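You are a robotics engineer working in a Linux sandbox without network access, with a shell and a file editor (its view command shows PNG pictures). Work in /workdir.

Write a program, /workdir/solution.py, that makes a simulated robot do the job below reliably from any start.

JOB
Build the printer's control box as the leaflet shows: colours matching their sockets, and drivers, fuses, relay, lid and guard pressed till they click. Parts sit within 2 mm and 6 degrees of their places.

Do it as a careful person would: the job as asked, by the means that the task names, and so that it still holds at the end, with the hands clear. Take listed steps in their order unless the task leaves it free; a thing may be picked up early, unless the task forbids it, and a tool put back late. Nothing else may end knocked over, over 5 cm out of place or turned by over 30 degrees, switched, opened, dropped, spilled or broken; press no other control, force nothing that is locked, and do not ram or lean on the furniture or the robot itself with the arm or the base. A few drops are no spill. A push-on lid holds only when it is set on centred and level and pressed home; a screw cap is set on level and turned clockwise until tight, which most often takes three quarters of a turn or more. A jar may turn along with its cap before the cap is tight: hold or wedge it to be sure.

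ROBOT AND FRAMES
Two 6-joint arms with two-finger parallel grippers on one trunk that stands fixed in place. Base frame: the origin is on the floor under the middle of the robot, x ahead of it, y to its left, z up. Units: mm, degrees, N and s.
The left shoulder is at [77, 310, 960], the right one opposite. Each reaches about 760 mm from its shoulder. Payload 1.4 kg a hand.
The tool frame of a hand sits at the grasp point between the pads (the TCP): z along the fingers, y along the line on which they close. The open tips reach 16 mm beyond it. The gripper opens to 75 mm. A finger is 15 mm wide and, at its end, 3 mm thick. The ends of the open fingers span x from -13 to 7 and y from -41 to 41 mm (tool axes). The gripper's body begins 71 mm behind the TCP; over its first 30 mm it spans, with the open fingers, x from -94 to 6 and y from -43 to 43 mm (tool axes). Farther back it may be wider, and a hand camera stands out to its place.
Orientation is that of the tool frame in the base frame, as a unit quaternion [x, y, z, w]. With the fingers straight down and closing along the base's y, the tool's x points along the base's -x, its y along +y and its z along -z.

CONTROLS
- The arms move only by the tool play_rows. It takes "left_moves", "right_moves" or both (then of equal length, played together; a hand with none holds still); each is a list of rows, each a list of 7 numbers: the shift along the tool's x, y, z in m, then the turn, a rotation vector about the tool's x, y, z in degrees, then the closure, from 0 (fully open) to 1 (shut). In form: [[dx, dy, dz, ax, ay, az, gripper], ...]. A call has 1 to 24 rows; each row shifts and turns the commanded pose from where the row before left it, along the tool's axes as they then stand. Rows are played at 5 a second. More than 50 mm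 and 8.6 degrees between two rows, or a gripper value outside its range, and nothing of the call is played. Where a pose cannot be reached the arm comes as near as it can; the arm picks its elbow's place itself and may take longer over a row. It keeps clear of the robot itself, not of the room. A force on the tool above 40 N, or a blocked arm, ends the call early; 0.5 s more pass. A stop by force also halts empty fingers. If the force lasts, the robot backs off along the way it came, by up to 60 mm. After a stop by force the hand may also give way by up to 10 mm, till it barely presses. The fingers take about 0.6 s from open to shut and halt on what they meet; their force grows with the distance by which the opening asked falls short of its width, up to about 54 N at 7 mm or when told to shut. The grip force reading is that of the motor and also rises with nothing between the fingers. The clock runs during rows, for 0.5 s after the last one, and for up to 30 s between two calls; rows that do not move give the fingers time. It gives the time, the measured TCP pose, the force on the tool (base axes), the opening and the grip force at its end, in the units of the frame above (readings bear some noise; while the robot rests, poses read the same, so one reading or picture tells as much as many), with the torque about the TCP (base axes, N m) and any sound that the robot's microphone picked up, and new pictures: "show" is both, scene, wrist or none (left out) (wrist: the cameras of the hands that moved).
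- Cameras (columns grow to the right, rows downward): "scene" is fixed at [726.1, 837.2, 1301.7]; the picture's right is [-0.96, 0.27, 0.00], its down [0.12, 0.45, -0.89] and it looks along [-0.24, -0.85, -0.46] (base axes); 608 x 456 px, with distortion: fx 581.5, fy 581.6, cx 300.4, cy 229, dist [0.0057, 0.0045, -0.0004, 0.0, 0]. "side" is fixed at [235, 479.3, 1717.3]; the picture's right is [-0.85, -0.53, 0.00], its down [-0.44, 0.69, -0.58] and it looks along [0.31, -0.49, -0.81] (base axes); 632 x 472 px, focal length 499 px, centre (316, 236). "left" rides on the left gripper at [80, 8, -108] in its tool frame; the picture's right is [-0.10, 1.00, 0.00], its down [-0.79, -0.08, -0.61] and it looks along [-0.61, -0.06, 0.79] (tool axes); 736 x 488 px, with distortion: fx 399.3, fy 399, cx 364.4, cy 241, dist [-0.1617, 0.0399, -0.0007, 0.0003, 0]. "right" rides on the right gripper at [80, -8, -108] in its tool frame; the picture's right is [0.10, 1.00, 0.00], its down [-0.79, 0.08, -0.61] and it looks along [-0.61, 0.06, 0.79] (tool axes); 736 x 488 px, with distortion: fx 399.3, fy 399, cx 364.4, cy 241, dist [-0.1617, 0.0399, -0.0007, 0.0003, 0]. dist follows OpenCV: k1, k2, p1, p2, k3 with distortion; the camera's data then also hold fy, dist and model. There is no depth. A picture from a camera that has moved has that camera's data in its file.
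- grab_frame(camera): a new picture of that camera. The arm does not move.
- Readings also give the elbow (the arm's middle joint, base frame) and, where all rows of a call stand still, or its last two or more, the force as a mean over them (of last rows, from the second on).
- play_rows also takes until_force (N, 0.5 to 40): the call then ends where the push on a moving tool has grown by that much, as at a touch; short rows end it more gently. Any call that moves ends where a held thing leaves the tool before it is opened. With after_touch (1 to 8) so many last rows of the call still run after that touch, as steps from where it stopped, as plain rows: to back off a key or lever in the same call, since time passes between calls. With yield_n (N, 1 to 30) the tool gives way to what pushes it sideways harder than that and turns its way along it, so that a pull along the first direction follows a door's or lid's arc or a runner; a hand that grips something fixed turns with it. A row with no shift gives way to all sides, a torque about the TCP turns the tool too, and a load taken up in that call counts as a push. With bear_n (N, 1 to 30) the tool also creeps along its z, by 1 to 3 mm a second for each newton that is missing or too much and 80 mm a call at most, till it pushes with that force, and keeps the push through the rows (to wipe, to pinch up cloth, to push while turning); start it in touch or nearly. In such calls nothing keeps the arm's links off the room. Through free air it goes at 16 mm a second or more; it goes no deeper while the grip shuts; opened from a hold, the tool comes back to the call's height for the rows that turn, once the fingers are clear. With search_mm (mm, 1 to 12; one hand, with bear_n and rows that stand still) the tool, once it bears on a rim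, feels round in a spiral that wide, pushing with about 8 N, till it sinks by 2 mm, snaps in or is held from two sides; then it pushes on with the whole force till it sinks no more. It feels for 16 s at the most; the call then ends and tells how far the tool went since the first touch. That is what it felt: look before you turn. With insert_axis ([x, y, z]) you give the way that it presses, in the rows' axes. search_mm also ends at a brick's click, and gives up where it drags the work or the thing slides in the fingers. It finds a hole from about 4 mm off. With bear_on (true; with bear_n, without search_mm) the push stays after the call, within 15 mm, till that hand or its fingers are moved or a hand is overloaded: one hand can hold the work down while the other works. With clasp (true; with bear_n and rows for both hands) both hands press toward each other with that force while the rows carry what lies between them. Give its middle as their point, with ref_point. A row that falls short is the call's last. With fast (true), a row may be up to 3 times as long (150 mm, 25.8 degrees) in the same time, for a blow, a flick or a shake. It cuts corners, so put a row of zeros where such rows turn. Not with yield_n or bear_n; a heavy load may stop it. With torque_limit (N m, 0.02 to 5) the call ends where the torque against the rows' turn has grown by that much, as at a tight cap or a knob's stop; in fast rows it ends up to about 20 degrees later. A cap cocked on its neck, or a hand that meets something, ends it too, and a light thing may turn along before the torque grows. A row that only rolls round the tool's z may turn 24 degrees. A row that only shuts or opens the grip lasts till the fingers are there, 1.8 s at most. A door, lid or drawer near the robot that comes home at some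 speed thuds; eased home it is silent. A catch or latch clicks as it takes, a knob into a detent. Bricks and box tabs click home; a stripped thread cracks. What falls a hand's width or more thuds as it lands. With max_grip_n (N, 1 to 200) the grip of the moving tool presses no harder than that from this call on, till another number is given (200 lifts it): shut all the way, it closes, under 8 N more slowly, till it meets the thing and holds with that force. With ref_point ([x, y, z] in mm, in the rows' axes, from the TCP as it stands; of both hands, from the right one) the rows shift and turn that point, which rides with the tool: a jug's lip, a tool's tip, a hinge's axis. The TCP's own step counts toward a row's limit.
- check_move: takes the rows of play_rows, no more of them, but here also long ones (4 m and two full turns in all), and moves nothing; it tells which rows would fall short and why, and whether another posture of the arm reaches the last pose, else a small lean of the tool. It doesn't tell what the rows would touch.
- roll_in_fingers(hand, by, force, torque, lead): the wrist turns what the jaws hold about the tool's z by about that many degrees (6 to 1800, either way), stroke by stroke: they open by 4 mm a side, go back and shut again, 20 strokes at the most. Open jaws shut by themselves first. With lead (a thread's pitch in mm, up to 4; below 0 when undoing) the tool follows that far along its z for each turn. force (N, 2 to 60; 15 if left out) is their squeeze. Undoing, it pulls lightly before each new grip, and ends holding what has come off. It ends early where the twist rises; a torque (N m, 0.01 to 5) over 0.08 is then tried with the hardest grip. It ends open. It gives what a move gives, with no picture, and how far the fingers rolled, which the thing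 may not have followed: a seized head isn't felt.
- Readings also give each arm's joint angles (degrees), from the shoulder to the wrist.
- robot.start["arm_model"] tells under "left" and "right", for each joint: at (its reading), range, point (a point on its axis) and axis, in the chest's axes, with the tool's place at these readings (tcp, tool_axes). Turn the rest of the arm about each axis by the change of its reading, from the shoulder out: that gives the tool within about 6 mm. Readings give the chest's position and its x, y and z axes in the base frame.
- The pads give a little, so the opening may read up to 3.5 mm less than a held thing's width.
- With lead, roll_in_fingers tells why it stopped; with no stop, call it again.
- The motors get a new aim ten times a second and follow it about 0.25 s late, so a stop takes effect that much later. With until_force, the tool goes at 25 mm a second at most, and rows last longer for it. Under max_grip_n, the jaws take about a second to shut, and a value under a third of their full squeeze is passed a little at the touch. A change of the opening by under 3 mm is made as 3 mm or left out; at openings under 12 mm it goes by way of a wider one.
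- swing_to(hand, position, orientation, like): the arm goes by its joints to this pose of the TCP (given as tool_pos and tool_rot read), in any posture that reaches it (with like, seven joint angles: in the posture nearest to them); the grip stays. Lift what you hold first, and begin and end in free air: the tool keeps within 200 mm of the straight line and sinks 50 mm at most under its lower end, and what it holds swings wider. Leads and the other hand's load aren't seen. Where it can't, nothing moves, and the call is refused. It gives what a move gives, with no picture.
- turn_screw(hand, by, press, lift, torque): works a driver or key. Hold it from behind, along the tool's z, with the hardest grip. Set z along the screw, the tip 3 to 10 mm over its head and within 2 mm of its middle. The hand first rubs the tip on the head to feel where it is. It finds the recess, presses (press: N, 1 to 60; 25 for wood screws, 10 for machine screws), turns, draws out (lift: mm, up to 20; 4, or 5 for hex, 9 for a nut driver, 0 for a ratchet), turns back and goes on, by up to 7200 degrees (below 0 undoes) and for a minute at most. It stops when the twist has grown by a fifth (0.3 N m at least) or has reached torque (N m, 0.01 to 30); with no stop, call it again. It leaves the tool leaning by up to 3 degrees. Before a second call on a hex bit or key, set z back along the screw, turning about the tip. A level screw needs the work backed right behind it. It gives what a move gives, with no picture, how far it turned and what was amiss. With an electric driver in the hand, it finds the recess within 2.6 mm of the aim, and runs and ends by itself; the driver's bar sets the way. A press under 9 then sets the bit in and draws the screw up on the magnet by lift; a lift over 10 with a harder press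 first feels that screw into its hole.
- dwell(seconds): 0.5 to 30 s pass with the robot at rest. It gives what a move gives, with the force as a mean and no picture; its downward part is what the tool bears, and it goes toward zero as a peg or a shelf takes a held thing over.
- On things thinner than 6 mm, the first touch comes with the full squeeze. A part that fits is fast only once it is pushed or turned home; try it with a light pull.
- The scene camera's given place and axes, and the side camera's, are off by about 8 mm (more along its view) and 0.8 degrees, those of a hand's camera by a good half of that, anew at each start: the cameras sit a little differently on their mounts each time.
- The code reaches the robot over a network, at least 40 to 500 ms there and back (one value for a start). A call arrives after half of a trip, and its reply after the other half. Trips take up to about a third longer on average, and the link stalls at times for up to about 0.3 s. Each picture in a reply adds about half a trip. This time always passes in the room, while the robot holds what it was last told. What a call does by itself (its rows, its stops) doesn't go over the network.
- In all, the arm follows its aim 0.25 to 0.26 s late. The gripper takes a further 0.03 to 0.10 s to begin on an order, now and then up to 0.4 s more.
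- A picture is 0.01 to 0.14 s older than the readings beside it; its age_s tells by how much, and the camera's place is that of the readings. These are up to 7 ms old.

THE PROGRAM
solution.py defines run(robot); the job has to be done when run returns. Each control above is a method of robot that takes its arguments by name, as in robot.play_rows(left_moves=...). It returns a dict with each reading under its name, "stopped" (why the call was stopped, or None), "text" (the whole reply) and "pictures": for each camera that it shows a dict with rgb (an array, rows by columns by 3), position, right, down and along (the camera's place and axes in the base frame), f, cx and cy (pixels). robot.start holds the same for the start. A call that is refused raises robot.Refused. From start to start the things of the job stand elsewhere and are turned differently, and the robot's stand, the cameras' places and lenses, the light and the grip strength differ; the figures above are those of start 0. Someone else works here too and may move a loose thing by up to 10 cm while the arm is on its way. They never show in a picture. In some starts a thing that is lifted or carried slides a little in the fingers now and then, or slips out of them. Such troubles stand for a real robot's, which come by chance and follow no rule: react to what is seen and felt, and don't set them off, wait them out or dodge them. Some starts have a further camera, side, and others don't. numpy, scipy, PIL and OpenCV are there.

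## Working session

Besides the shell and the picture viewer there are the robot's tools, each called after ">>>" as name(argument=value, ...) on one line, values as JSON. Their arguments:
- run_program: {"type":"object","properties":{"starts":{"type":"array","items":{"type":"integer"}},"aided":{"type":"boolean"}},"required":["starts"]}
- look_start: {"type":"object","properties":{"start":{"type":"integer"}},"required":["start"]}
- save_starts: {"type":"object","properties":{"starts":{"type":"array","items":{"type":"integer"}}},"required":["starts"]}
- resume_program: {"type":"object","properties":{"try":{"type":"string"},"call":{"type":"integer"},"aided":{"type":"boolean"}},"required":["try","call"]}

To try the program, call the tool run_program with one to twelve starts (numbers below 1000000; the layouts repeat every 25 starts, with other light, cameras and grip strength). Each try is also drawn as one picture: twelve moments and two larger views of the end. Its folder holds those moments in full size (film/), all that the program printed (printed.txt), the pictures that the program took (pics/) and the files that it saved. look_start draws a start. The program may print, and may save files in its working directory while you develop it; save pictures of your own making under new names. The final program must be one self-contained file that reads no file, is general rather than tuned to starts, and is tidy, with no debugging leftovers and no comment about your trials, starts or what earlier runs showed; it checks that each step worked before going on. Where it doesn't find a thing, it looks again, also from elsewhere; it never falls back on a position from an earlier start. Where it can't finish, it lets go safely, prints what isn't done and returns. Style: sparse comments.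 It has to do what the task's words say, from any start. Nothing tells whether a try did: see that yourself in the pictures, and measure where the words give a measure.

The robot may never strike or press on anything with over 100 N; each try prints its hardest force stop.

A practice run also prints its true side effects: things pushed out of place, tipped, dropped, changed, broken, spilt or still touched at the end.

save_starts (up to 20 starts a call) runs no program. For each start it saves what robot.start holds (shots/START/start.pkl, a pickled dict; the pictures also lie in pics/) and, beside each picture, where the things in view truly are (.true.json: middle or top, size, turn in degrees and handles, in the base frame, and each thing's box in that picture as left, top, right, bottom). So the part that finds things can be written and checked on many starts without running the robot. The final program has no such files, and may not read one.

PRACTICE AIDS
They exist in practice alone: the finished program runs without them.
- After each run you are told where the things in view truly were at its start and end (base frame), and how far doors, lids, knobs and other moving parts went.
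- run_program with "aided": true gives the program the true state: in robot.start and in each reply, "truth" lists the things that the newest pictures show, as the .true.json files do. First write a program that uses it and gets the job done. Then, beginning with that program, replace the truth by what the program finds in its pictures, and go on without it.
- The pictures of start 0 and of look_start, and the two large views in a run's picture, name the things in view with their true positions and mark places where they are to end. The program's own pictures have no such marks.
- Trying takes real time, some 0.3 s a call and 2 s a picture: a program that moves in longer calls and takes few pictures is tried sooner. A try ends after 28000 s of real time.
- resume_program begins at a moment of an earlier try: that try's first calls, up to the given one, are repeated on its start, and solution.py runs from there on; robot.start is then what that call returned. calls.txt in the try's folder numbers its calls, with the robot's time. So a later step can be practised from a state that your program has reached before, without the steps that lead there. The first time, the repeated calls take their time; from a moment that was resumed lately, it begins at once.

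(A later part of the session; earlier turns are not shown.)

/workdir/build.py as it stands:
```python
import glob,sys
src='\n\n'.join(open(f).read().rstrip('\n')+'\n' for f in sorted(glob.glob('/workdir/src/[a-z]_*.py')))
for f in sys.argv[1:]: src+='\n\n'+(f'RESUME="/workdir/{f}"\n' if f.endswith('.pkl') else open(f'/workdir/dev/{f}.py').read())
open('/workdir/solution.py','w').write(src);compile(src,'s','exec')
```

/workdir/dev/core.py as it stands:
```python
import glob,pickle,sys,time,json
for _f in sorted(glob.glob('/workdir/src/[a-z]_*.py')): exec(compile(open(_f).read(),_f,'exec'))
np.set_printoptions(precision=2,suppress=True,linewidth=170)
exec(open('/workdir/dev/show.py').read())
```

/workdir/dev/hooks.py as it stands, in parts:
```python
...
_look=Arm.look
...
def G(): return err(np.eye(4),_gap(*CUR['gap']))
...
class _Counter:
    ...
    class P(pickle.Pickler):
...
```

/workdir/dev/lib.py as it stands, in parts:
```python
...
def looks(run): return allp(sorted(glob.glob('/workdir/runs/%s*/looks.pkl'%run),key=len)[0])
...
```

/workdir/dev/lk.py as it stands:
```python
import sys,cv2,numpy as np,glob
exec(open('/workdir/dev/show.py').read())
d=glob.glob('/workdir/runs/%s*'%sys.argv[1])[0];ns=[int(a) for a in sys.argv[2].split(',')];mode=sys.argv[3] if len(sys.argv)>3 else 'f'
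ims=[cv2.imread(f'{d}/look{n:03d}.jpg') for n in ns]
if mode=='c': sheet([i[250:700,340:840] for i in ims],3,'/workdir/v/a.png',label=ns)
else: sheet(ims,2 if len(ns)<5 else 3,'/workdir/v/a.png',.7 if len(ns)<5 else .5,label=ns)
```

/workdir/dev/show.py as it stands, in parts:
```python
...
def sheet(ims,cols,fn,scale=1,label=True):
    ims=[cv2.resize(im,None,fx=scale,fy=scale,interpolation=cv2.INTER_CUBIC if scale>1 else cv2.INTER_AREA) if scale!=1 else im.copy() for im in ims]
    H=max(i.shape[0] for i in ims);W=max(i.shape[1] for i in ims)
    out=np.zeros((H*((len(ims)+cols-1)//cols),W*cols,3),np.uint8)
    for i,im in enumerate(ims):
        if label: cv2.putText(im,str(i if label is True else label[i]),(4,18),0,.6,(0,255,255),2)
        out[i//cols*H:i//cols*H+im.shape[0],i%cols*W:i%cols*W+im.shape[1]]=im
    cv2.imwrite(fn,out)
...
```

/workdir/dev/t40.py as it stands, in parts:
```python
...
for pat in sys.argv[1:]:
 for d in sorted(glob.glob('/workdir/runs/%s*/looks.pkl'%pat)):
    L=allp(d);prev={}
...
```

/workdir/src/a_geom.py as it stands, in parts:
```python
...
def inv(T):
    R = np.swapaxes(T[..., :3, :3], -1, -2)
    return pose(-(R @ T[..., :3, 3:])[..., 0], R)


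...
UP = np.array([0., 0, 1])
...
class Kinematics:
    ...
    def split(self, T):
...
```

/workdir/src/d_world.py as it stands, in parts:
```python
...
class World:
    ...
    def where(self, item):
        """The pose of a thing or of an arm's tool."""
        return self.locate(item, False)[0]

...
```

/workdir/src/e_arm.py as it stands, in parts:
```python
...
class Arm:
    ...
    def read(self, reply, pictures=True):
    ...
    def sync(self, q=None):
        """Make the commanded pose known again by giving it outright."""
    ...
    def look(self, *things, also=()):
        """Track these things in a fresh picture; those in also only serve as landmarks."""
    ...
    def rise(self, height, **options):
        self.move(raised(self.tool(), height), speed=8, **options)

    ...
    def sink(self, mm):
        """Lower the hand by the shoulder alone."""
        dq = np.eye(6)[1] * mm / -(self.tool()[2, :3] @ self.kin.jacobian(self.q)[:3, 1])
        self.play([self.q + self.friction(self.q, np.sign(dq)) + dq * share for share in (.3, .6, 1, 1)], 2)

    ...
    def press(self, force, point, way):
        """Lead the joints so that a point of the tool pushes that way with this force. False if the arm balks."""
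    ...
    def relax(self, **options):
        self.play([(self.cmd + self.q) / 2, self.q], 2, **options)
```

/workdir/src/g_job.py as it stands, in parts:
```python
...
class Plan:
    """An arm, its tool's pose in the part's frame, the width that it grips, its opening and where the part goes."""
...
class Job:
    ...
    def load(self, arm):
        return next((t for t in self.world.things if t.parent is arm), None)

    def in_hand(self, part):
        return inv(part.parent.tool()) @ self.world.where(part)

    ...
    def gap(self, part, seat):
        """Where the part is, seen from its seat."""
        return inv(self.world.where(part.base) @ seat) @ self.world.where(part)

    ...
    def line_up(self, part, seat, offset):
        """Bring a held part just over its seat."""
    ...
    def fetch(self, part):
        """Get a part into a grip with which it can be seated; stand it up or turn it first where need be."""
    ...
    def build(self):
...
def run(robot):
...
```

>>> run_program(starts=[3,9])

```text
start 3: the program ran to its end; ended at 2182 s after 883 calls; force stops 0; side effects: none; picture: runs/031_start3/film.png
truly, at the start (base frame, mm): controller case middle [398.0, 9.0, 761.0], turned 15.0 degrees; main board middle [431.0, 188.0, 765.0], turned -92.0 degrees; case fan middle [376.0, -298.0, 759.0], turned -92.0 degrees; stepper driver middle [402.0, 329.0, 765.0], turned -92.0 degrees; stepper driver middle [400.0, 287.0, 765.0], turned -92.0 degrees; stepper driver middle [467.0, 327.0, 765.0], turned -92.0 degrees; stepper driver middle [465.0, 285.0, 765.0], turned -92.0 degrees; blade fuse middle [404.0, 377.0, 764.0], turned -92.0 degrees; blade fuse middle [469.0, 374.0, 764.0], turned -92.0 degrees; relay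 middle [481.0, -391.0, 762.0], turned 153.0 degrees; case lid middle [426.0, -184.0, 781.0], turned -92.0 degrees; fan guard middle [478.0, -287.0, 758.0], turned 19.0 degrees; board tray middle [429.0, 266.0, 755.0], turned -92.0 degrees; brass insert middle [580.0, 340.0, 772.0], slid to 0.0 (shut 0.0, open 3.0); lid tray middle [418.0, -262.0, 754.0], turned -92.0 degrees; sensor block middle [580.0, 340.0, 761.0], turned -82.0 degrees
truly, at the end (base frame, mm): controller case middle [375.0, 32.0, 761.0], turned -96.0 degrees; main board middle [375.0, 31.0, 772.0], turned -96.0 degrees; case fan middle [375.0, 32.0, 811.0], turned -96.0 degrees; stepper driver middle [400.0, 65.0, 776.0], turned -96.0 degrees; stepper driver middle [393.0, 18.0, 778.0], turned -95.0 degrees; stepper driver middle [397.0, 41.0, 776.0], turned -96.0 degrees; stepper driver middle [393.0, -7.0, 776.0], turned -96.0 degrees; blade fuse middle [359.0, 71.0, 775.0], turned -95.0 degrees; blade fuse middle [381.0, 168.0, 757.0], turned -75.0 degrees; relay middle [352.0, 1.0, 776.0], turned -95.0 degrees; case lid middle [375.0, 32.0, 795.0], turned -96.0 degrees; fan guard middle [375.0, 32.0, 821.0], turned 175.0 degrees; lid tray middle [418.0, -262.0, 754.0], turned -92.0 degrees; red lead middle [433.0, -520.0, 752.0]; board tray middle [429.0, 265.0, 755.0], turned -92.0 degrees; green lead middle [433.0, -588.0, 752.0]
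truly, parts that move: brass insert slides from 0 (shut) to 3 (open) mm: 0 at the start, 0 to 0 on the way, 0 at the end; insert press knob slides from 0 (shut) to 75 (open) mm: -0 at the start, -0 to -0 on the way, -0 at the end; test fan turns from 0 (shut) to 360 (open) degrees: 0 at the start, 0 to 0 on the way, 0 at the end
Again with the board: the case is not where it was.
Again with the board: test drop.
Again with the driver 1: test drop.
Again with the driver 3: test drop.
Again with the driver 3: the driver 3 cannot be moved from where it seems to be.
Again with the driver 3: the driver 3 is not where it was.
Again with the driver 3: the driver 3 is not where it was.
GAVE UP driver 3 the driver 3 does not go home
Again with the red fuse: test drop.
Again with the yellow fuse: test drop.
Again with the yellow fuse: the board is not where it was.
Again with the yellow fuse: the board is not where it was.
Again with the yellow fuse: the board is not where it was.
Again with the yellow fuse: the board is not where it was.
Again with the yellow fuse: the board is not where it was.
Again with the yellow fuse: the board is not where it was.
Again with the yellow fuse: the board is not where it was.
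GAVE UP yellow fuse too many mishaps with the yellow fuse
Again with the relay: test drop.
Again with the lid: test drop.
Again with the fan: test drop.
Again with the guard: test drop.
The control box is built.
t 2182.4

start 9: the program ran to its end; ended at 1415 s after 582 calls; force stops 0; side effects: none; picture: runs/031_start9/film.png
truly, at the start (base frame, mm): controller case middle [513.0, 6.0, 761.0], turned -15.0 degrees; main board middle [486.0, 196.0, 765.0], turned -89.0 degrees; case fan middle [518.0, -448.0, 755.0], turned 1.0 degrees; stepper driver middle [449.0, 335.0, 765.0], turned -89.0 degrees; stepper driver middle [449.0, 293.0, 765.0], turned -89.0 degrees; stepper driver middle [514.0, 336.0, 765.0], turned -89.0 degrees; stepper driver middle [514.0, 294.0, 765.0], turned -89.0 degrees; blade fuse middle [448.0, 383.0, 764.0], turned -89.0 degrees; blade fuse middle [513.0, 384.0, 764.0], turned -89.0 degrees; relay middle [484.0, -386.0, 762.0], turned 73.0 degrees; case lid middle [470.0, -163.0, 781.0], turned -92.0 degrees; fan guard middle [413.0, -375.0, 758.0], turned -27.0 degrees; lid tray middle [463.0, -241.0, 754.0], turned -92.0 degrees; board tray middle [480.0, 274.0, 755.0], turned -89.0 degrees; battery cell middle [610.0, 490.0, 759.0], turned 0.0 degrees; battery cell middle [620.0, 525.0, 759.0], turned 0.0 degrees
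truly, at the end (base frame, mm): controller case middle [410.0, 25.0, 761.0], turned -90.0 degrees; case fan middle [410.0, 25.0, 811.0], turned 90.0 degrees; stepper driver middle [432.0, 61.0, 776.0], turned -90.0 degrees; stepper driver middle [431.0, -11.0, 776.0], turned -90.0 degrees; blade fuse middle [433.0, 163.0, 757.0], turned -97.0 degrees; blade fuse middle [532.0, 366.0, 757.0], turned -142.0 degrees; relay middle [390.0, -7.0, 776.0], turned 90.0 degrees; case lid middle [410.0, 25.0, 795.0], turned -90.0 degrees; fan guard middle [410.0, 25.0, 821.0], turned 90.0 degrees; red lead middle [483.0, -520.0, 752.0]; lid tray middle [463.0, -241.0, 754.0], turned -92.0 degrees; board tray middle [477.0, 273.0, 755.0], turned -89.0 degrees; green lead middle [483.0, -588.0, 752.0]; red plug middle [574.0, -503.0, 755.0], turned 1.0 degrees; red plug middle [575.0, -537.0, 755.0], turned 15.0 degrees; blue lead middle [483.0, -656.0, 752.0]
truly, parts that move: brass insert slides from 0 (shut) to 3 (open) mm: 0 at the start, 0 to 0 on the way, 0 at the end
Again with the board: test drop.
Again with the driver 1: test drop.
Again with the driver 3: test drop.
Again with the red fuse: test drop.
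GAVE UP red fuse there is no way to bring the red fuse to its place
Again with the yellow fuse: test drop.
GAVE UP yellow fuse there is no way to bring the yellow fuse to its place
Again with the relay: test drop.
Again with the lid: test drop.
Again with the fan: test drop.
Again with the guard: test drop.
The control box is built.
t 1414.6
```

```bash
cd /workdir; awk '/PLAN driver 3/{f=1} /PLAN red fuse/{f=0} f' runs/031_start3/log.txt | cut -c1-190 | head -130
```

```text
 515.0 PLAN driver 3 left w 12 tilt 6 5 [  2.  35. 105.  37.  91.  -1.] [38. 52. 72. 55. 94. 30.] to [401.  11. 764.] yaw -97 up 1.00 cpu 0.0
 519.9   look075 l driver 3 0.74,s0 n182
 523.1   look076 l driver 3 0.80,s0 n182
 526.1   look077 l driver 3 0.80,s0 n184
 529.1   creep True 2
 533.6   look078 l driver 3 0.81,s0 n104
 533.6  took driver 3 11.0 [-0.02  0.64  0.69  0.09  0.2   0.03]
 538.5 DROPPED driver 3 [411.  26. 834.] 0.0
 538.5 TROUBLE test drop
 544.4   look079 l 
 548.4   look080 l 
 548.4   ident driver 3 [482. 150. 765.] lead 47 0.79 c0.62 n153 s1 yaw 56 up [ 1.  -0.  -0.2] cpu 4.4
 548.4 SEARCHED 8s cpu 5
 548.4 PLAN driver 3 None 1 cpu 0.0
 548.4 PLAN driver 3 None 22272 cpu 0.0
 548.4 TROUBLE the driver 3 cannot be moved from where it seems to be
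 558.3   look081 l 
 561.9   look082 l 
 561.9   ident driver 3 [482. 150. 765.] lead 47 0.77 c0.63 n152 s1 yaw 55 up [ 1.   0.  -0.1] cpu 5.0
 561.9 SEARCHED 7s cpu 5
 561.9 PLAN driver 3 None 1 cpu 0.0
 561.9 PLAN driver 3 left w 13 tilt 42 -39 [ 31.  49.  86.  45. 133.  84.] [ 48.  37. 124.  24. 130. -87.] to [369. 172. 756.] yaw -135 up 0.95 cpu 0.2
 572.8   look083 l driver 3 0.76,s2 n193
 575.9   look084 l driver 3 0.80,s3 n196
 578.8   look085 l driver 3 0.68,s4 n191
 591.8   creep True 9
 594.9 TROUBLE the driver 3 is not where it was
 603.9   look086 l 
 607.5   look087 l 
 607.5   ident driver 3 [482. 150. 765.] lead 46 0.79 c0.61 n154 s0 yaw 56 up [ 1.  -0.  -0.1] cpu 5.3
 607.5 SEARCHED 9s cpu 6
 607.5 PLAN driver 3 None 1 cpu 0.0
 607.5 PLAN driver 3 left w 13 tilt 8 -0 [17. 51. 78. 52. 99. 72.] [15. 53. 76. 55. 91. -0.] to [474. 186. 761.] yaw -15 up 0.00 cpu 0.1
 618.4   look088 l driver 3 0.73,s2 n181
 621.5   look089 l driver 3 0.68,s1 n186
 624.6   look090 l driver 3 0.71,s6 n187
 634.8   creep True 7
 637.9 TROUBLE the driver 3 is not where it was
 646.5   look091 l 
 650.1   look092 l 
 650.1   ident driver 3 [483. 150. 765.] lead 50 0.78 c0.62 n154 s1 yaw 56 up [ 1.  -0.  -0.1] cpu 5.0
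 650.1 SEARCHED 9s cpu 5
 650.1 PLAN driver 3 None 1 cpu 0.0
 650.1 PLAN driver 3 left w 13 tilt -23 57 [ 33.  51.  87.  45. 115. -92.] [ 43.  26. 141.  -8. 146.  60.] to [369. 173. 756.] yaw -150 up 0.95 cpu 0.1
 662.2   look093 l driver 3 0.91,s3 n100
 665.4   look094 l driver 3 0.88,s0 n108
 668.5   look095 l driver 3 0.85,s1 n108
 678.6   creep True 7
 683.1   look096 l driver 3 0.75,s32 n84
 683.1  took driver 3 11.7 [-0.93  0.2  -2.69  0.56  0.24 -0.17]
 692.1   look097 l driver 3 0.68,s1 n83
 696.9   creep True 1
 698.6   sink [-159.35  -55.05   -9.53] [-2.16  0.56  3.96]
 704.6   look098 l driver 3 0.84,s2 n167
 704.6  set driver 3 [-1.19 -2.35 -2.19 -0.33 17.99 -0.94]
 704.6 PLAN driver 3 left w 12 tilt 6 5 [ 24.  31. 113.  35.  88. -37.] [38. 52. 72. 55. 94. 30.] to [401.  11. 765.] yaw -97 up 1.00 cpu 0.0
 711.5   look099 l driver 3 0.72,s10 n181
 714.7   look100 l driver 3 0.73,s3 n184
 717.7   look101 l driver 3 0.78,s0 n184
 727.5   creep True 7
 732.0   look102 l driver 3 0.75,s1 n107
 732.0  took driver 3 11.0 [-0.03  0.5   0.95  0.04  0.03  0.06]
 736.7   look103 l driver 3 0.67,s0 n112
 736.7       + board 0.62,s2 n625
 739.7   look104 l driver 3 0.68,s0 n108
 739.7       + board 0.62,s2 n582
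 756.7   creep True 12
 757.4   look105 l driver 3 0.73,s0 n109
 757.4       + board 0.59,s2 n595
 767.2   creep True 7
 768.0   look106 l driver 3 0.73,s0 n111
 768.0       + board 0.62,s1 n589
 768.0  lined driver 3 (0, 0) [ 1.33  2.95 12.89 -0.83 -0.84  0.24]
 769.9   sink [-0.37  0.67  7.25] [-3.45  1.99  2.24]
 771.5   press 3 7.19 [-0.83  0.44] [-0.1  -0.59  4.04]
 773.1   press 7 5.84 [-0.85  1.2 ] [-0.71 -0.38  8.15]
 774.7   press 11 5.87 [-1.13  1.14] [ 0.33 -0.89 14.36]
 776.3   press 15 6.12 [-1.23  0.72] [ 0.55 -1.03 18.28]
 777.8   press 18 6.16 [-1.62  0.53] [ 0.51 -1.43 21.84]
 779.4   press 21 6.06 [-2.16  0.24] [-1.33 -0.6  24.28]
 781.0   press 24 4.64 [-3.22 -1.47] [-1.73 -0.37 27.41]
 782.5   press 27 1.08 [-4.28 -3.38] [-0.86 -0.89 29.17]
 785.1   look107 l driver 3 0.64,s0 n90
 785.1       + board 0.28,s13/0.28,s15/0.55,s10 n607
 789.3   look108 l case 0.20,s1/0.40,s16/0.73,s9 n264; board 0.62,s2 n604
 793.4   look109 l driver 3 0.68,s0 n120
 793.4       + board 0.60,s2 n611
 809.4   creep True 10
 810.2   look110 l driver 3 0.68,s0 n112
 810.2       + board 0.62,s4 n589
 813.2   creep True 2
 813.9   look111 l driver 3 0.72,s0 n113
 813.9       + board 0.60,s1 n582
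 813.9  lined driver 3 (0, 0) [ 1.37  2.45 12.15 -0.58 -0.43  0.25]
 815.9   sink [0.25 0.99 7.43] [-2.49  1.29  2.31]
 817.4   press 3 6.42 [0.43 1.72] [-1.15  0.1   5.36]
 819.0   press 7 6.57 [-0.01  1.67] [-1.99  0.7   9.66]
 820.6   press 11 6.80 [-0.71  1.48] [-0.86 -0.33 14.24]
 822.1   press 15 7.09 [-0.95  1.32] [-1.14 -0.52 18.47]
 823.7   press 18 7.26 [-1.1  1.1] [-0.62 -0.75 21.51]
 825.3   press 21 7.19 [-1.3   1.09] [-1.63  0.31 24.06]
 826.9   press 24 5.43 [-2.53 -0.77] [-2.46  0.26 27.56]
 828.4   press 27 2.17 [-3.97 -2.57] [-1.35  0.22 29.52]
 830.9   look112 l driver 3 0.65,s0 n91
 830.9       + board 0.28,s12/0.29,s14/0.59,s10 n597
 835.5   look113 l case 0.20,s4/0.42,s20/0.70,s10 n254; board 0.60,s1 n583
 839.9   look114 l driver 3 0.68,s0 n121
 839.9       + board 0.61,s0 n594
 851.3   creep True 7
 852.1   look115 l driver 3 0.71,s0 n116
 852.1       + board 0.62,s2 n586
 852.1  lined driver 3 (0, 0) [ 1.31  2.   11.45 -0.58 -0.8   0.03]
 854.0   sink [0.64 0.9  8.11] [-1.39  0.69  3.29]
 855.6   press 3 8.27 [0.49 0.75] [-0.66 -0.01  6.77]
 857.2   press 7 8.64 [-0.14  0.22] [ 1.1  -0.98 10.98]
 858.7   press 11 8.80 [-0.58  0.09] [ 0.91 -1.05 14.97]
 860.3   press 15 9.05 [-0.87  0.17] [ 0.29 -1.29 17.93]
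 861.9   press 18 8.86 [-1.36 -0.43] [ 1.37 -1.8  21.3 ]
 863.4   press 21 9.21 [-1.27 -0.24] [-0.43 -0.17 23.91]
 865.0   press 24 8.09 [-2.44 -1.84] [-1.27  0.11 27.43]
 866.5   press 27 4.24 [-3.8  -4.13] [-0.56 -0.51 28.88]
 869.1   look116 l driver 3 0.67,s0 n94
 869.1       + board 0.61,s0 n586
 871.8   look117 l case 0.71,s3 n263; board 0.60,s0 n609
 874.8   look118 l driver 3 0.67,s0 n119
 874.8       + board 0.64,s1 n575
 878.3   creep True 2
 879.1   look119 l driver 3 0.72,s0 n113
 879.1       + board 0.61,s1 n578
 879.1  lined driver 3 (0, 1) [ 0.74  2.29 10.57 -0.58 -0.4   0.14]
```

```bash
cd /workdir; awk '/PLAN driver 3/{f=1} /PLAN red fuse/{f=0} f' runs/031_start3/log.txt | cut -c1-150 | tail -n +131 | grep -v "+ board\|look\|creep" | head -70; rm -f v/a.png; python dev/lk.py 031_start3 106,107,109,102,62,63 c
```

```text
 881.0   sink [-0.2   1.36  7.13] [-1.81  1.1   2.  ]
 882.6   press 3 6.39 [-0.36  1.85] [ 0.03 -0.33  4.64]
 884.2   press 7 6.58 [-0.62  1.61] [ 0.09 -1.05 11.02]
 885.7   press 11 6.74 [-1.12  1.52] [-1.53 -0.17 13.96]
 887.3   press 15 6.96 [-1.45  1.14] [-1.23 -0.6  18.18]
 888.9   press 18 7.23 [-1.67  0.89] [-0.71 -0.38 20.88]
 890.4   press 21 7.36 [-1.92  0.84] [-2.23  0.25 23.68]
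 892.0   press 24 6.45 [-2.54 -0.35] [-1.86  0.14 26.79]
 893.5   press 27 2.05 [-4.55 -2.99] [-2.15  0.37 28.81]
 921.3  lined driver 3 (0, -1) [ 1.14  1.06 11.44 -0.45 -0.22  0.29]
 923.3   sink [ 0.08 -0.09  7.82] [-2.53  1.44  2.84]
 924.8   press 3 7.99 [-0.08 -0.32] [-1.41  0.75  4.58]
 926.4   press 7 7.07 [-0.2   0.22] [-0.69  0.53  8.21]
 928.0   press 11 6.82 [-0.61  0.33] [-0.58  0.07 13.53]
 929.6   press 15 6.98 [-1.    0.13] [-0.88  0.47 18.02]
 931.1   press 18 7.12 [-1.31  0.06] [-2.12  1.29 21.29]
 932.7   press 21 6.65 [-2.07 -1.05] [-0.84 -0.33 24.06]
 934.3   press 24 5.61 [-3.1  -2.13] [-2.31  0.6  27.75]
 935.8   press 27 2.08 [-4.35 -4.03] [-0.4  -1.25 29.34]
 949.1   sink [-0.45 -1.41 10.79] [-3.05  1.7   3.43]
 950.7   press 3 10.90 [-0.82 -1.48] [-2.23  1.24  5.88]
 952.3   press 7 10.36 [-1.06 -1.78] [-0.32  0.84  8.91]
 953.8   press 11 9.55 [-1.7  -2.51] [-1.75  1.86 13.97]
 955.4   press 15 9.59 [-2.34 -2.9 ] [ 0.18  0.02 18.55]
 957.0   press 18 9.34 [-2.85 -3.59] [ 0.52 -0.39 21.76]
 958.5   press 21 8.41 [-4.1  -4.79] [-0.49  0.41 24.67]
 960.1   press 24 5.15 [-5.73 -6.55] [ 0.66 -0.72 26.82]
 961.6   press 27 3.37 [-6.4  -7.57] [-0.06 -0.73 29.85]
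 971.0 NOT HOME driver 3 [ 0.32 -0.11  2.94  4.13 -5.51  0.4 ]
 982.9   sink [ 0.32 -0.11  2.94] [-2.19  1.33  3.04]
 984.5   press 4 3.42 [ 0.32 -0.11] [-1.57  0.79  6.87]
 986.0   press 10 4.14 [ 0.32 -0.11] [-1.02  1.   10.95]
 987.6   press 16 4.86 [ 0.32 -0.11] [-2.48  2.21 18.38]
 989.2   press 21 5.46 [ 0.32 -0.11] [-2.67  2.77 24.48]
 990.7   press 25 5.94 [ 0.32 -0.11] [-2.43  2.37 28.25]
 992.3   press 28 6.30 [ 0.32 -0.11] [-1.64  1.59 30.09]
 996.6 NOT HOME driver 3 [ 0.34  0.1   2.68  6.89 -7.13  0.55]
1008.4   sink [0.34 0.1  2.68] [-3.61  2.24  4.01]
1010.2   press 4 3.16 [0.34 0.1 ] [-2.48  1.44  6.26]
1011.8   press 10 3.88 [0.34 0.1 ] [-1.93  1.54 12.2 ]
1013.4   press 16 4.60 [0.34 0.1 ] [-2.75  1.99 18.23]
1014.9   press 21 5.20 [0.34 0.1 ] [-2.58  2.17 24.07]
1016.5   press 25 5.68 [0.34 0.1 ] [-2.28  2.63 28.15]
1018.0   press 28 6.04 [0.34 0.1 ] [-3.2   3.16 30.07]
1022.4 NOT HOME driver 3 [ 0.37  0.23  2.94  9.01 -6.9   0.34]
1040.4   sink [0.37 0.23 2.94] [-2.59  1.58  3.82]
1042.0   press 4 3.42 [0.37 0.23] [-2.72  1.92  6.64]
1043.5   press 10 4.14 [0.37 0.23] [-2.07  1.31 11.64]
1045.2   press 16 4.86 [0.37 0.23] [-4.17  2.76 19.36]
1046.8   press 21 5.46 [0.37 0.23] [-2.5   1.74 23.61]
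1048.3   press 25 5.94 [0.37 0.23] [-2.39  1.77 27.22]
1049.9   press 28 6.30 [0.37 0.23] [-2.36  1.61 29.22]
1054.2 NOT HOME driver 3 [ 0.15  0.14  2.56  7.59 -3.59  0.26]
1054.2 GAVEUP driver 3
1054.2 PLAN driver 4 left w 12 tilt 14 7 [ 3. 40. 97. 32. 91. -1.] [41. 58. 61. 61. 97. 34.] to [403. -13. 763.] yaw -96 up 0.99 cpu 0.0
1084.1  took driver 4 11.0 [-0.02 -0.74 -0.32  0.15  0.02  0.04]
1110.6  lined driver 4 (0, 0) [ 1.63  2.79 13.82 -8.81  2.36  0.07]
1112.5   sink [-0.17  0.13  6.52] [-3.16  2.11  1.54]
1114.1   press 3 4.27 [-0.24  0.71] [-1.92  1.75  3.76]
1115.6   press 7 3.58 [-0.42  0.55] [-3.05  2.3   8.98]
1117.2   press 11 2.54 [-1.13 -0.15] [-1.65  1.66 12.85]
1118.8   press 15 2.10 [-1.54 -0.93] [ 1.34 -1.03 16.98]
1120.3    >> ['heard: snap']
1120.3   press 18 -0.69 [-2.25 -1.77] [ 1.06 -1.49 19.88]
1126.2 HOME driver 4 [ 0.07  0.24  0.13 -0.16 -0.17  0.03]
```

View /workdir/v/a.png

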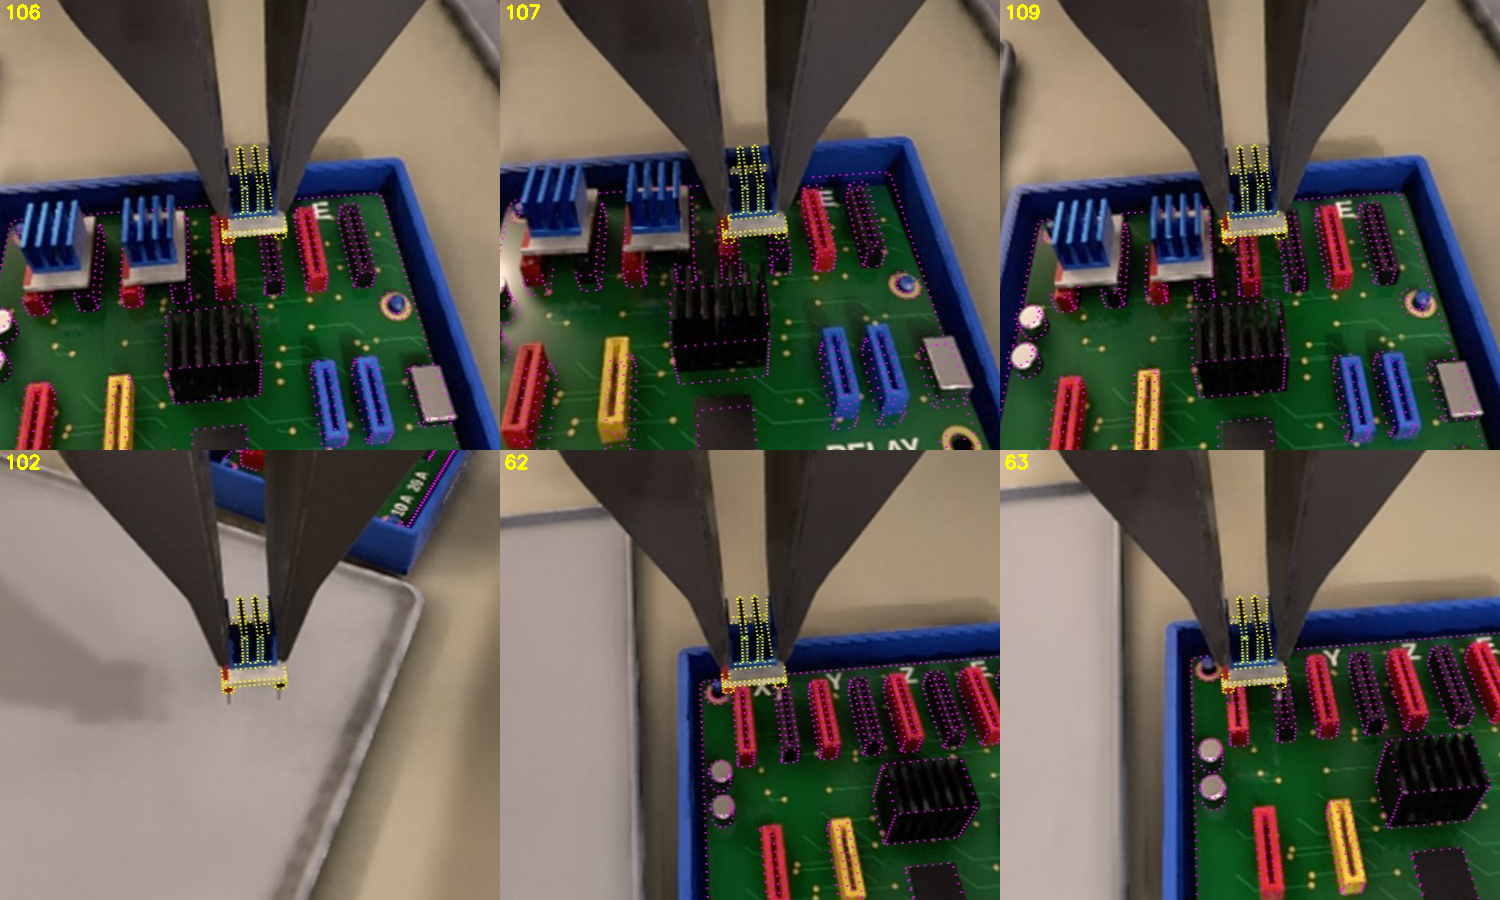

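```bash
cd /workdir; cat dev/pr.py; python dev/pr.py "driver 3" 028 | cut -c1-230;  python dev/pr.py "driver 3" 029 | cut -c1-230; python dev/pr.py "driver 3" 030 | cut -c1-230;python dev/pr.py "driver 3" 031 | cut -c1-230
```

```text
import sys,glob,re
import numpy as np
rows=[]
for pat in sys.argv[2:]:
  for d in sorted(glob.glob('/workdir/runs/%s*'%pat)):
    cur=None
    for l in open(d+'/log.txt'):
        w=l.replace('[',' [ ').replace(']',' ] ').split()
        if len(w)<2: continue
        if w[1]=='lined':
            name=' '.join(w[2:4]) if w[2] in('driver','red','yellow') else w[2];g=[float(x) for x in w[-7:-1]]
            cur=[name,'%s %6s h%4.1f r[%4.1f %4.1f %4.1f]'%(d.split('/')[-1].replace('start',''),w[0],g[2],*g[3:])];rows.append(cur)
        elif cur and w[1]=='sink': cur[1]+=' xy[%4.1f %4.1f] %4.1f |'%tuple(map(float,w[3:6]))
        elif cur and w[1]=='press': cur[1]+=' %4.1f'%float(w[3])
        elif cur and 'heard' in l: cur[1]+=' *'
        elif w[1] in('HOME','NOT','PLAN','TROUBLE'): cur=None
for n,t in sorted(rows,key=lambda r:r[0][:3]+(r[0][-1] if r[0][-1]=='4' else '')):
    if re.search(sys.argv[1],n): print(n[:3]+n[-1],t)
dri3 028_11  521.5 h11.1 r[ 0.0  0.7 -0.0] xy[ 0.3 -0.2]  6.3 |  5.2  4.1  2.7  1.7 * -1.3
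dri3 028_12  465.5 h10.9 r[ 0.1  0.3  0.0] xy[ 0.4  0.7]  7.2 |  5.3  4.2  2.6  1.6  0.9 -0.1 * -3.8
dri3 028_13  406.1 h 9.8 r[-0.1 -0.1  0.1] xy[ 0.0 -0.6]  5.5 |  4.8  4.1  2.6  1.5 * -2.0
dri3 028_15  407.1 h11.7 r[-0.0 -0.4  0.0] xy[-0.0  0.3]  6.9 |  5.9  4.5  3.3  2.3 * -0.5
dri3 028_16  469.1 h 7.3 r[-0.2 -0.8 -0.1] xy[ 0.3 -0.9]  4.8 |  4.0  3.0 -0.8 * -4.7
dri3 028_17  430.0 h12.0 r[-0.4 -0.5  0.3] xy[-0.3 -0.3]  6.1 |  5.9  4.3  3.1  1.9 * -1.1
dri3 028_18  423.6 h10.7 r[-0.4 -0.4 -0.1] xy[ 0.2 -0.0]  6.2 |  5.5  4.1  2.4  1.1 * -2.0
dri3 028_19  493.4 h12.6 r[-0.6 -0.6  0.0] xy[ 0.1  0.6]  7.0 |  6.1  4.8  3.5  3.2 * -0.8
dri3 029_1  547.4 h11.8 r[-0.0  0.1 -0.1] xy[-0.3 -0.6]  6.4 |  4.6  3.5  1.8 * -1.8
dri3 029_19  503.9 h11.7 r[-0.2 -0.5  0.1] xy[ 0.2  0.3]  6.7 |  6.0  4.6  2.2  2.0 * -1.1
dri3 029_2  427.0 h11.4 r[-0.1  0.3  0.1] xy[ 0.9 -0.4]  6.0 |  6.0  4.7  3.6  1.0  0.6 * -1.2
dri3 029_20  514.1 h11.7 r[-0.2 -0.3 -0.0] xy[-0.4 -0.2]  5.5 |  4.7  3.8  1.8 * -1.4
dri3 029_21  523.5 h10.5 r[ 0.0 -0.7  0.1] xy[-0.6 -0.1]  5.7 |  4.6  3.2  1.0 * -1.3
dri3 029_22  521.2 h 9.3 r[ 0.2  1.3 -0.2] xy[ 0.1  0.2]  6.7 |  4.7  3.9  2.8  0.6 * -2.1
dri3 029_23  455.0 h11.4 r[-0.9 -0.3  0.3] xy[-0.3 -0.2]  6.4 |  5.5  4.4  3.1  1.2 -0.1 -1.6 * -3.3
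dri3 029_24  489.0 h11.8 r[ 0.4 -0.3  0.1] xy[-0.1  0.6]  6.1 |  5.7  3.8  3.4  3.0 * -0.4
dri3 029_3  444.4 h12.9 r[ 0.2  0.1 -0.1] xy[ 0.1  0.8]  7.1 |  7.1  5.9  5.5  3.8 *  0.9
dri3 029_4  485.5 h12.5 r[-0.3 -0.5 -0.3] xy[ 0.2 -0.1]  6.3 |  4.4  3.3  1.9 * -1.9
dri3 030_14  459.4 h11.9 r[-0.3 -0.4 -0.1] xy[-0.1  0.1]  6.8 |  6.3  4.6  3.4  2.4 * -0.8
dri3 030_21  516.3 h11.3 r[-0.1 -0.6  0.0] xy[-0.4 -1.2]  6.5 |  5.0  3.5  1.3 * -1.8
dri3 030_23  498.5 h12.9 r[-0.9 -0.7 -0.2] xy[-2.1 -2.0]  5.7 |
dri3 030_23  514.0 h 7.1 r[-1.1 -0.2 -0.1] xy[-0.9 -0.9]  5.7 |  4.5  3.6  2.1 * -0.9
dri3 030_4  484.8 h10.9 r[ 0.4  0.1 -0.3] xy[ 0.8  0.7]  9.3 |  6.0  4.7  4.3  3.6 * -2.1
dri3 031_3  768.0 h12.9 r[-0.8 -0.8  0.2] xy[-0.4  0.7]  7.2 |  7.2  5.8  5.9  6.1  6.2  6.1  4.6  1.1
dri3 031_3  813.9 h12.2 r[-0.6 -0.4  0.2] xy[ 0.2  1.0]  7.4 |  6.4  6.6  6.8  7.1  7.3  7.2  5.4  2.2
dri3 031_3  852.1 h11.4 r[-0.6 -0.8  0.0] xy[ 0.6  0.9]  8.1 |  8.3  8.6  8.8  9.1  8.9  9.2  8.1  4.2
dri3 031_3  879.1 h10.6 r[-0.6 -0.4  0.1] xy[-0.2  1.4]  7.1 |  6.4  6.6  6.7  7.0  7.2  7.4  6.5  2.0
dri3 031_3  921.3 h11.4 r[-0.5 -0.2  0.3] xy[ 0.1 -0.1]  7.8 |  8.0  7.1  6.8  7.0  7.1  6.7  5.6  2.1 xy[-0.5 -1.4] 10.8 | 10.9 10.4  9.6  9.6  9.3  8.4  5.2  3.4
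dri3 031_9  540.9 h12.2 r[ 0.3  0.3  0.2] xy[ 0.5  0.4]  7.5 |  6.3  5.4  4.1  3.2  2.9 * -0.4
```

```bash
cd /workdir; cat > dev/fromlook.py <<'E'
def before(job):
    fh=open(LOOK[0]+'/looks.pkl','rb')
    for _ in range(LOOK[1]+1): l=pickle.load(fh)
    w=job.world;w.x=l['x'].copy();w.P=l['P'].astype(float);w.P=(w.P+w.P.T)/2;a=job.left if l['hand']=='left' else job.right
    for b in job.arms: b.read(job.robot.start,False);b.seen_at=b.q
    a.q=l['q'];a.lash=min((-1,0,1),key=lambda k:(setattr(a,'lash',k),np.abs(w.where(a)-l['tool']).max())[1])
    by={t.name:t for t in w.things};by.update(left=job.left,right=job.right)
    for t in w.things:
        if t.name=='tray': continue
        if t.name not in l['things']: t.T=t.parent=None;continue
        T,p=l['things'][t.name];t.parent=by.get(p);t.T=T if p is None else inv(l['cam'] if p in('left','right') else l['things'][p][0])@T
        if p in('left','right'): t.plan=Plan(a,None,a.width+.8,a.width+18,None);a.closure=1
    if not job.load(a): a.closure=1-a.width/75
    job.parked=set();job.busy=a;job.robot.n=l['call']
    for b in job.arms: b.sync()
    if 'trial' in globals(): trial(job)
E
cat > dev/mk.py <<'E'
# python dev/mk.py RUN LOOK [extra dev files]
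import sys,glob,pickle,subprocess
d=glob.glob('/workdir/runs/%s'%sys.argv[1])[0];n=int(sys.argv[2]);fh=open(d+'/looks.pkl','rb')
for _ in range(n+1): l=pickle.load(fh)
st=max(f for f in glob.glob(d+'/state_*.pkl') if int(f.split('state_')[1][:3])<=l['call'])
open('/workdir/dev/_look.py','w').write('LOOK=(%r,%d)\n'%(d,n))
subprocess.run(['python','/workdir/build.py','show','hooks',st.replace('/workdir/',''),'_look','fromlook',*sys.argv[3:]]);print('call',l['call'],st)
E
cat > dev/tr.py <<'E'
def trial(job):
    p=job.todo[0];job.fetch(p);arm=p.parent
    for off in [(0,-2),(0,-1.3),(.8,0),(-.8,0),(0,2)]:
        job.line_up(p,p.seat,off);arm.sink(job.gap(p,p.seat)[2,3]-p.depth+1)
        for f in (3,7,9): arm.press(f,job.in_hand(p)[:3,3],-UP)
        arm.relax();arm.look(p,p.base);print(off,G());arm.rise(8)
    job.todo=[]
E
python dev/mk.py 031_start3 104 tr; grep -n "^ *[0-9]" runs/031_start3/calls.txt | sed -n '1,3p'; python - <<'E'
import pickle
fh=open('/workdir/runs/031_start3/looks.pkl','rb')
for i in range(105): l=pickle.load(fh)
c=l['call'];L=open('/workdir/runs/031_start3/calls.txt').read().split('\n');print('\n'.join(x[:150] for x in L[c-2:c+2]))
E
```

```text
call 258 /workdir/runs/031_start3/state_175_driver3.pkl
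1:1 1.3 s swing_to
2:2 2.2 s swing_to
3:3 7.2 s play_rows
257 736.7 s play_rows
258 739.7 s play_rows
259 741.7 s play_rows
260 743.1 s play_rows
```

>>> resume_program(try="031_start3", call=258)

```text
start 3: the program crashed; ended at 792 s after 28 calls; force stops 0; side effects: cb driver1 is still touched; picture: runs/032_start3/film.png
truly, at the start (base frame, mm): controller case middle [398.0, 9.0, 761.0], turned 15.0 degrees; main board middle [431.0, 188.0, 765.0], turned -92.0 degrees; case fan middle [376.0, -298.0, 759.0], turned -92.0 degrees; stepper driver middle [402.0, 329.0, 765.0], turned -92.0 degrees; stepper driver middle [400.0, 287.0, 765.0], turned -92.0 degrees; stepper driver middle [467.0, 327.0, 765.0], turned -92.0 degrees; stepper driver middle [465.0, 285.0, 765.0], turned -92.0 degrees; blade fuse middle [404.0, 377.0, 764.0], turned -92.0 degrees; blade fuse middle [469.0, 374.0, 764.0], turned -92.0 degrees; relay middle [481.0, -391.0, 762.0], turned 153.0 degrees; case lid middle [426.0, -184.0, 781.0], turned -92.0 degrees; fan guard middle [478.0, -287.0, 758.0], turned 19.0 degrees; board tray middle [429.0, 266.0, 755.0], turned -92.0 degrees; brass insert middle [580.0, 340.0, 772.0], slid to 0.0 (shut 0.0, open 3.0); lid tray middle [418.0, -262.0, 754.0], turned -92.0 degrees; sensor block middle [580.0, 340.0, 761.0], turned -82.0 degrees
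truly, at the end (base frame, mm): controller case middle [372.0, 31.0, 761.0], turned -96.0 degrees; main board middle [373.0, 31.0, 772.0], turned -96.0 degrees; case fan middle [376.0, -298.0, 759.0], turned -92.0 degrees; stepper driver middle [397.0, 65.0, 776.0], turned -96.0 degrees; stepper driver middle [385.0, 20.0, 809.0], turned -96.0 degrees; stepper driver middle [395.0, 41.0, 776.0], turned -96.0 degrees; stepper driver middle [465.0, 285.0, 765.0], turned -92.0 degrees; blade fuse middle [404.0, 377.0, 764.0], turned -92.0 degrees; blade fuse middle [469.0, 374.0, 764.0], turned -92.0 degrees; relay middle [481.0, -391.0, 762.0], turned 153.0 degrees; case lid middle [426.0, -184.0, 781.0], turned -92.0 degrees; fan guard middle [478.0, -287.0, 758.0], turned 19.0 degrees; board tray middle [429.0, 266.0, 755.0], turned -92.0 degrees; lid tray middle [418.0, -262.0, 754.0], turned -92.0 degrees; red lead middle [433.0, -520.0, 752.0]; green lead middle [433.0, -588.0, 752.0]
truly, parts that move: brass insert slides from 0 (shut) to 3 (open) mm: 0 at the start, 0 to 0 on the way, 0 at the end; insert press knob slides from 0 (shut) to 75 (open) mm: -0 at the start, -0 to -0 on the way, -0 at the end; test fan turns from 0 (shut) to 360 (open) degrees: 0 at the start, 0 to 0 on the way, 0 at the end
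(0, -2) [-0.07 -1.85  6.76 -0.78  0.06  0.16]
(0, -1.3) [-0.62 -1.66  2.37 -5.01  0.25  0.23]
Traceback (most recent call last):
  File "solution.py", line 2021, in run
    if 'before' in globals(): before(job)
                              ~~~~~~^^^^^
  File "solution.py", line 2059, in before
    if 'trial' in globals(): trial(job)
                             ~~~~~^^^^^
  File "solution.py", line 2065, in trial
    job.line_up(p,p.seat,off);arm.sink(job.gap(p,p.seat)[2,3]-p.depth+1)
    ~~~~~~~~~~~^^^^^^^^^^^^^^
  File "solution.py", line 1960, in new
    t=CUR.get('t',0);c=time.process_time();r=old(self,*a,**k);CUR['dt']=CUR.get('t',0)-t;CUR['cpu']=time.process_time()-c;fn(self,r,*a,**k);return r
                                             ~~~^^^^^^^^^^^^^
  File "solution.py", line 1678, in line_up
    check()
    ~~~~~^^
  File "solution.py", line 1657, in check
    raise Missing(part.base)
<run_path>.Missing: the board is not where it was
```

```bash
cd /workdir; cut -c1-150 runs/032_start3/log.txt | tail -42
```

```text
 741.5 PLAN driver 3 left w 11.8 tilt 6 6 [38. 51. 70. 57. 94. 31.] [38. 52. 72. 54. 94. 30.] to [401.  12. 764.] yaw -97 up 1.00 cpu 0.0
 741.5  took driver 3 11.0 [ 0. -0. -0.  0.  0.  0.]
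 743.7   look000 l driver 3 0.68,s0 n105
 743.7       + board 0.57,s2 n628
 747.2   creep True 2
 747.9   look001 l driver 3 0.73,s0 n105
 747.9       + board 0.59,s1 n604
 747.9  lined driver 3 (0, -2) [ 1.23  0.03 12.56 -0.2  -0.27  0.1 ]
 750.0   sink [-0.07 -1.78  7.91] [-1.84  1.74  2.12]
 751.5   press 3 7.49 [-0.64 -1.99] [ 0.49 -0.22  3.49]
 753.1   press 7 7.09 [-1.44 -1.76] [ 1.22 -0.53  9.7 ]
 754.6   press 9 7.11 [-1.69 -1.81] [ 0.73 -0.24 12.18]
 756.9   look002 l driver 3 0.63,s0 n88; board 0.57,s1 n608
 761.7   look003 l driver 3 0.68,s0 n94
 761.7       + board 0.36,s12/0.37,s9/0.60,s3 n618
 761.7   creep False 0
 761.7  lined driver 3 (0, -1.3) [-0.07 -1.74  6.89 -4.87  0.17  0.11]
 764.9   sink [-0.62 -1.85  6.63] [-0.81  0.73  0.66]
 766.5   press 3 2.86 [-0.56 -2.08] [ 1.07 -0.33  3.15]
 768.0   press 7 2.82 [-1.1  -1.65] [-0.1 -0.1  9.3]
 769.6   press 9 2.88 [-1.42 -1.74] [-0.22  0.1  11.62]
 771.7   look004 l driver 3 0.63,s0 n88; board NO 0.39,s12/0.39,s14/0.42,s2 n612
 778.0   look005 l driver 3 0.63,s0 n102
 778.0       + board 0.42,s16/0.47,s25/0.61,s3 n618
 778.0   creep False 0
 782.7   look006 l driver 3 0.64,s0 n96
 782.7       + board 0.36,s25/0.37,s23/0.58,s4 n624
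 782.7   creep False 0
 787.0   look007 l driver 3 0.62,s0 n95
 787.0       + board 0.37,s29/0.40,s36/0.59,s3 n648
 787.0   creep False 0
 791.5   look008 l driver 3 0.69,s0 n98
 791.5       + board NO 0.18,s8/0.23,s12/0.37,s32 n649
```

```bash
cd /workdir; cat > dev/raw.py <<'E'
# python dev/raw.py RUN:N,RUN:N x0 y0 x1 y1 scale
exec(open('/workdir/dev/lib.py').read())
ims=[];x0,y0,x1,y1,k=map(int,sys.argv[2:7]);C={}
for s in sys.argv[1].split(','):
    r,n=s.split(':');L=C.setdefault(r,None) or looks(r);C[r]=L
    ims.append(cv2.resize(L[int(n)]['pic']['rgb'][y0:y1,x0:x1,::-1],None,fx=k,fy=k,interpolation=cv2.INTER_CUBIC))
sheet(ims,3,'/workdir/v/a.png',label=sys.argv[1].split(','))
E
rm -f v/a.png; grep -n "lined driver 3" -B4 runs/029_start3/log.txt | cut -c1-100; python dev/raw.py 032_start3:1,032_start3:2,032_start3:3,031_start3:110,031_start3:107,029_start3:67 310 190 440 320 4
```

```text
155- 443.4       + board 0.61,s2 n582
156- 443.4   creep True 0
157- 444.4   look069 l driver 3 0.71,s0 n126
158- 444.4       + board 0.62,s0 n582
159: 444.4  lined driver 3 (0, 0) [ 1.56  2.74 12.87  0.25  0.1  -0.11]
```

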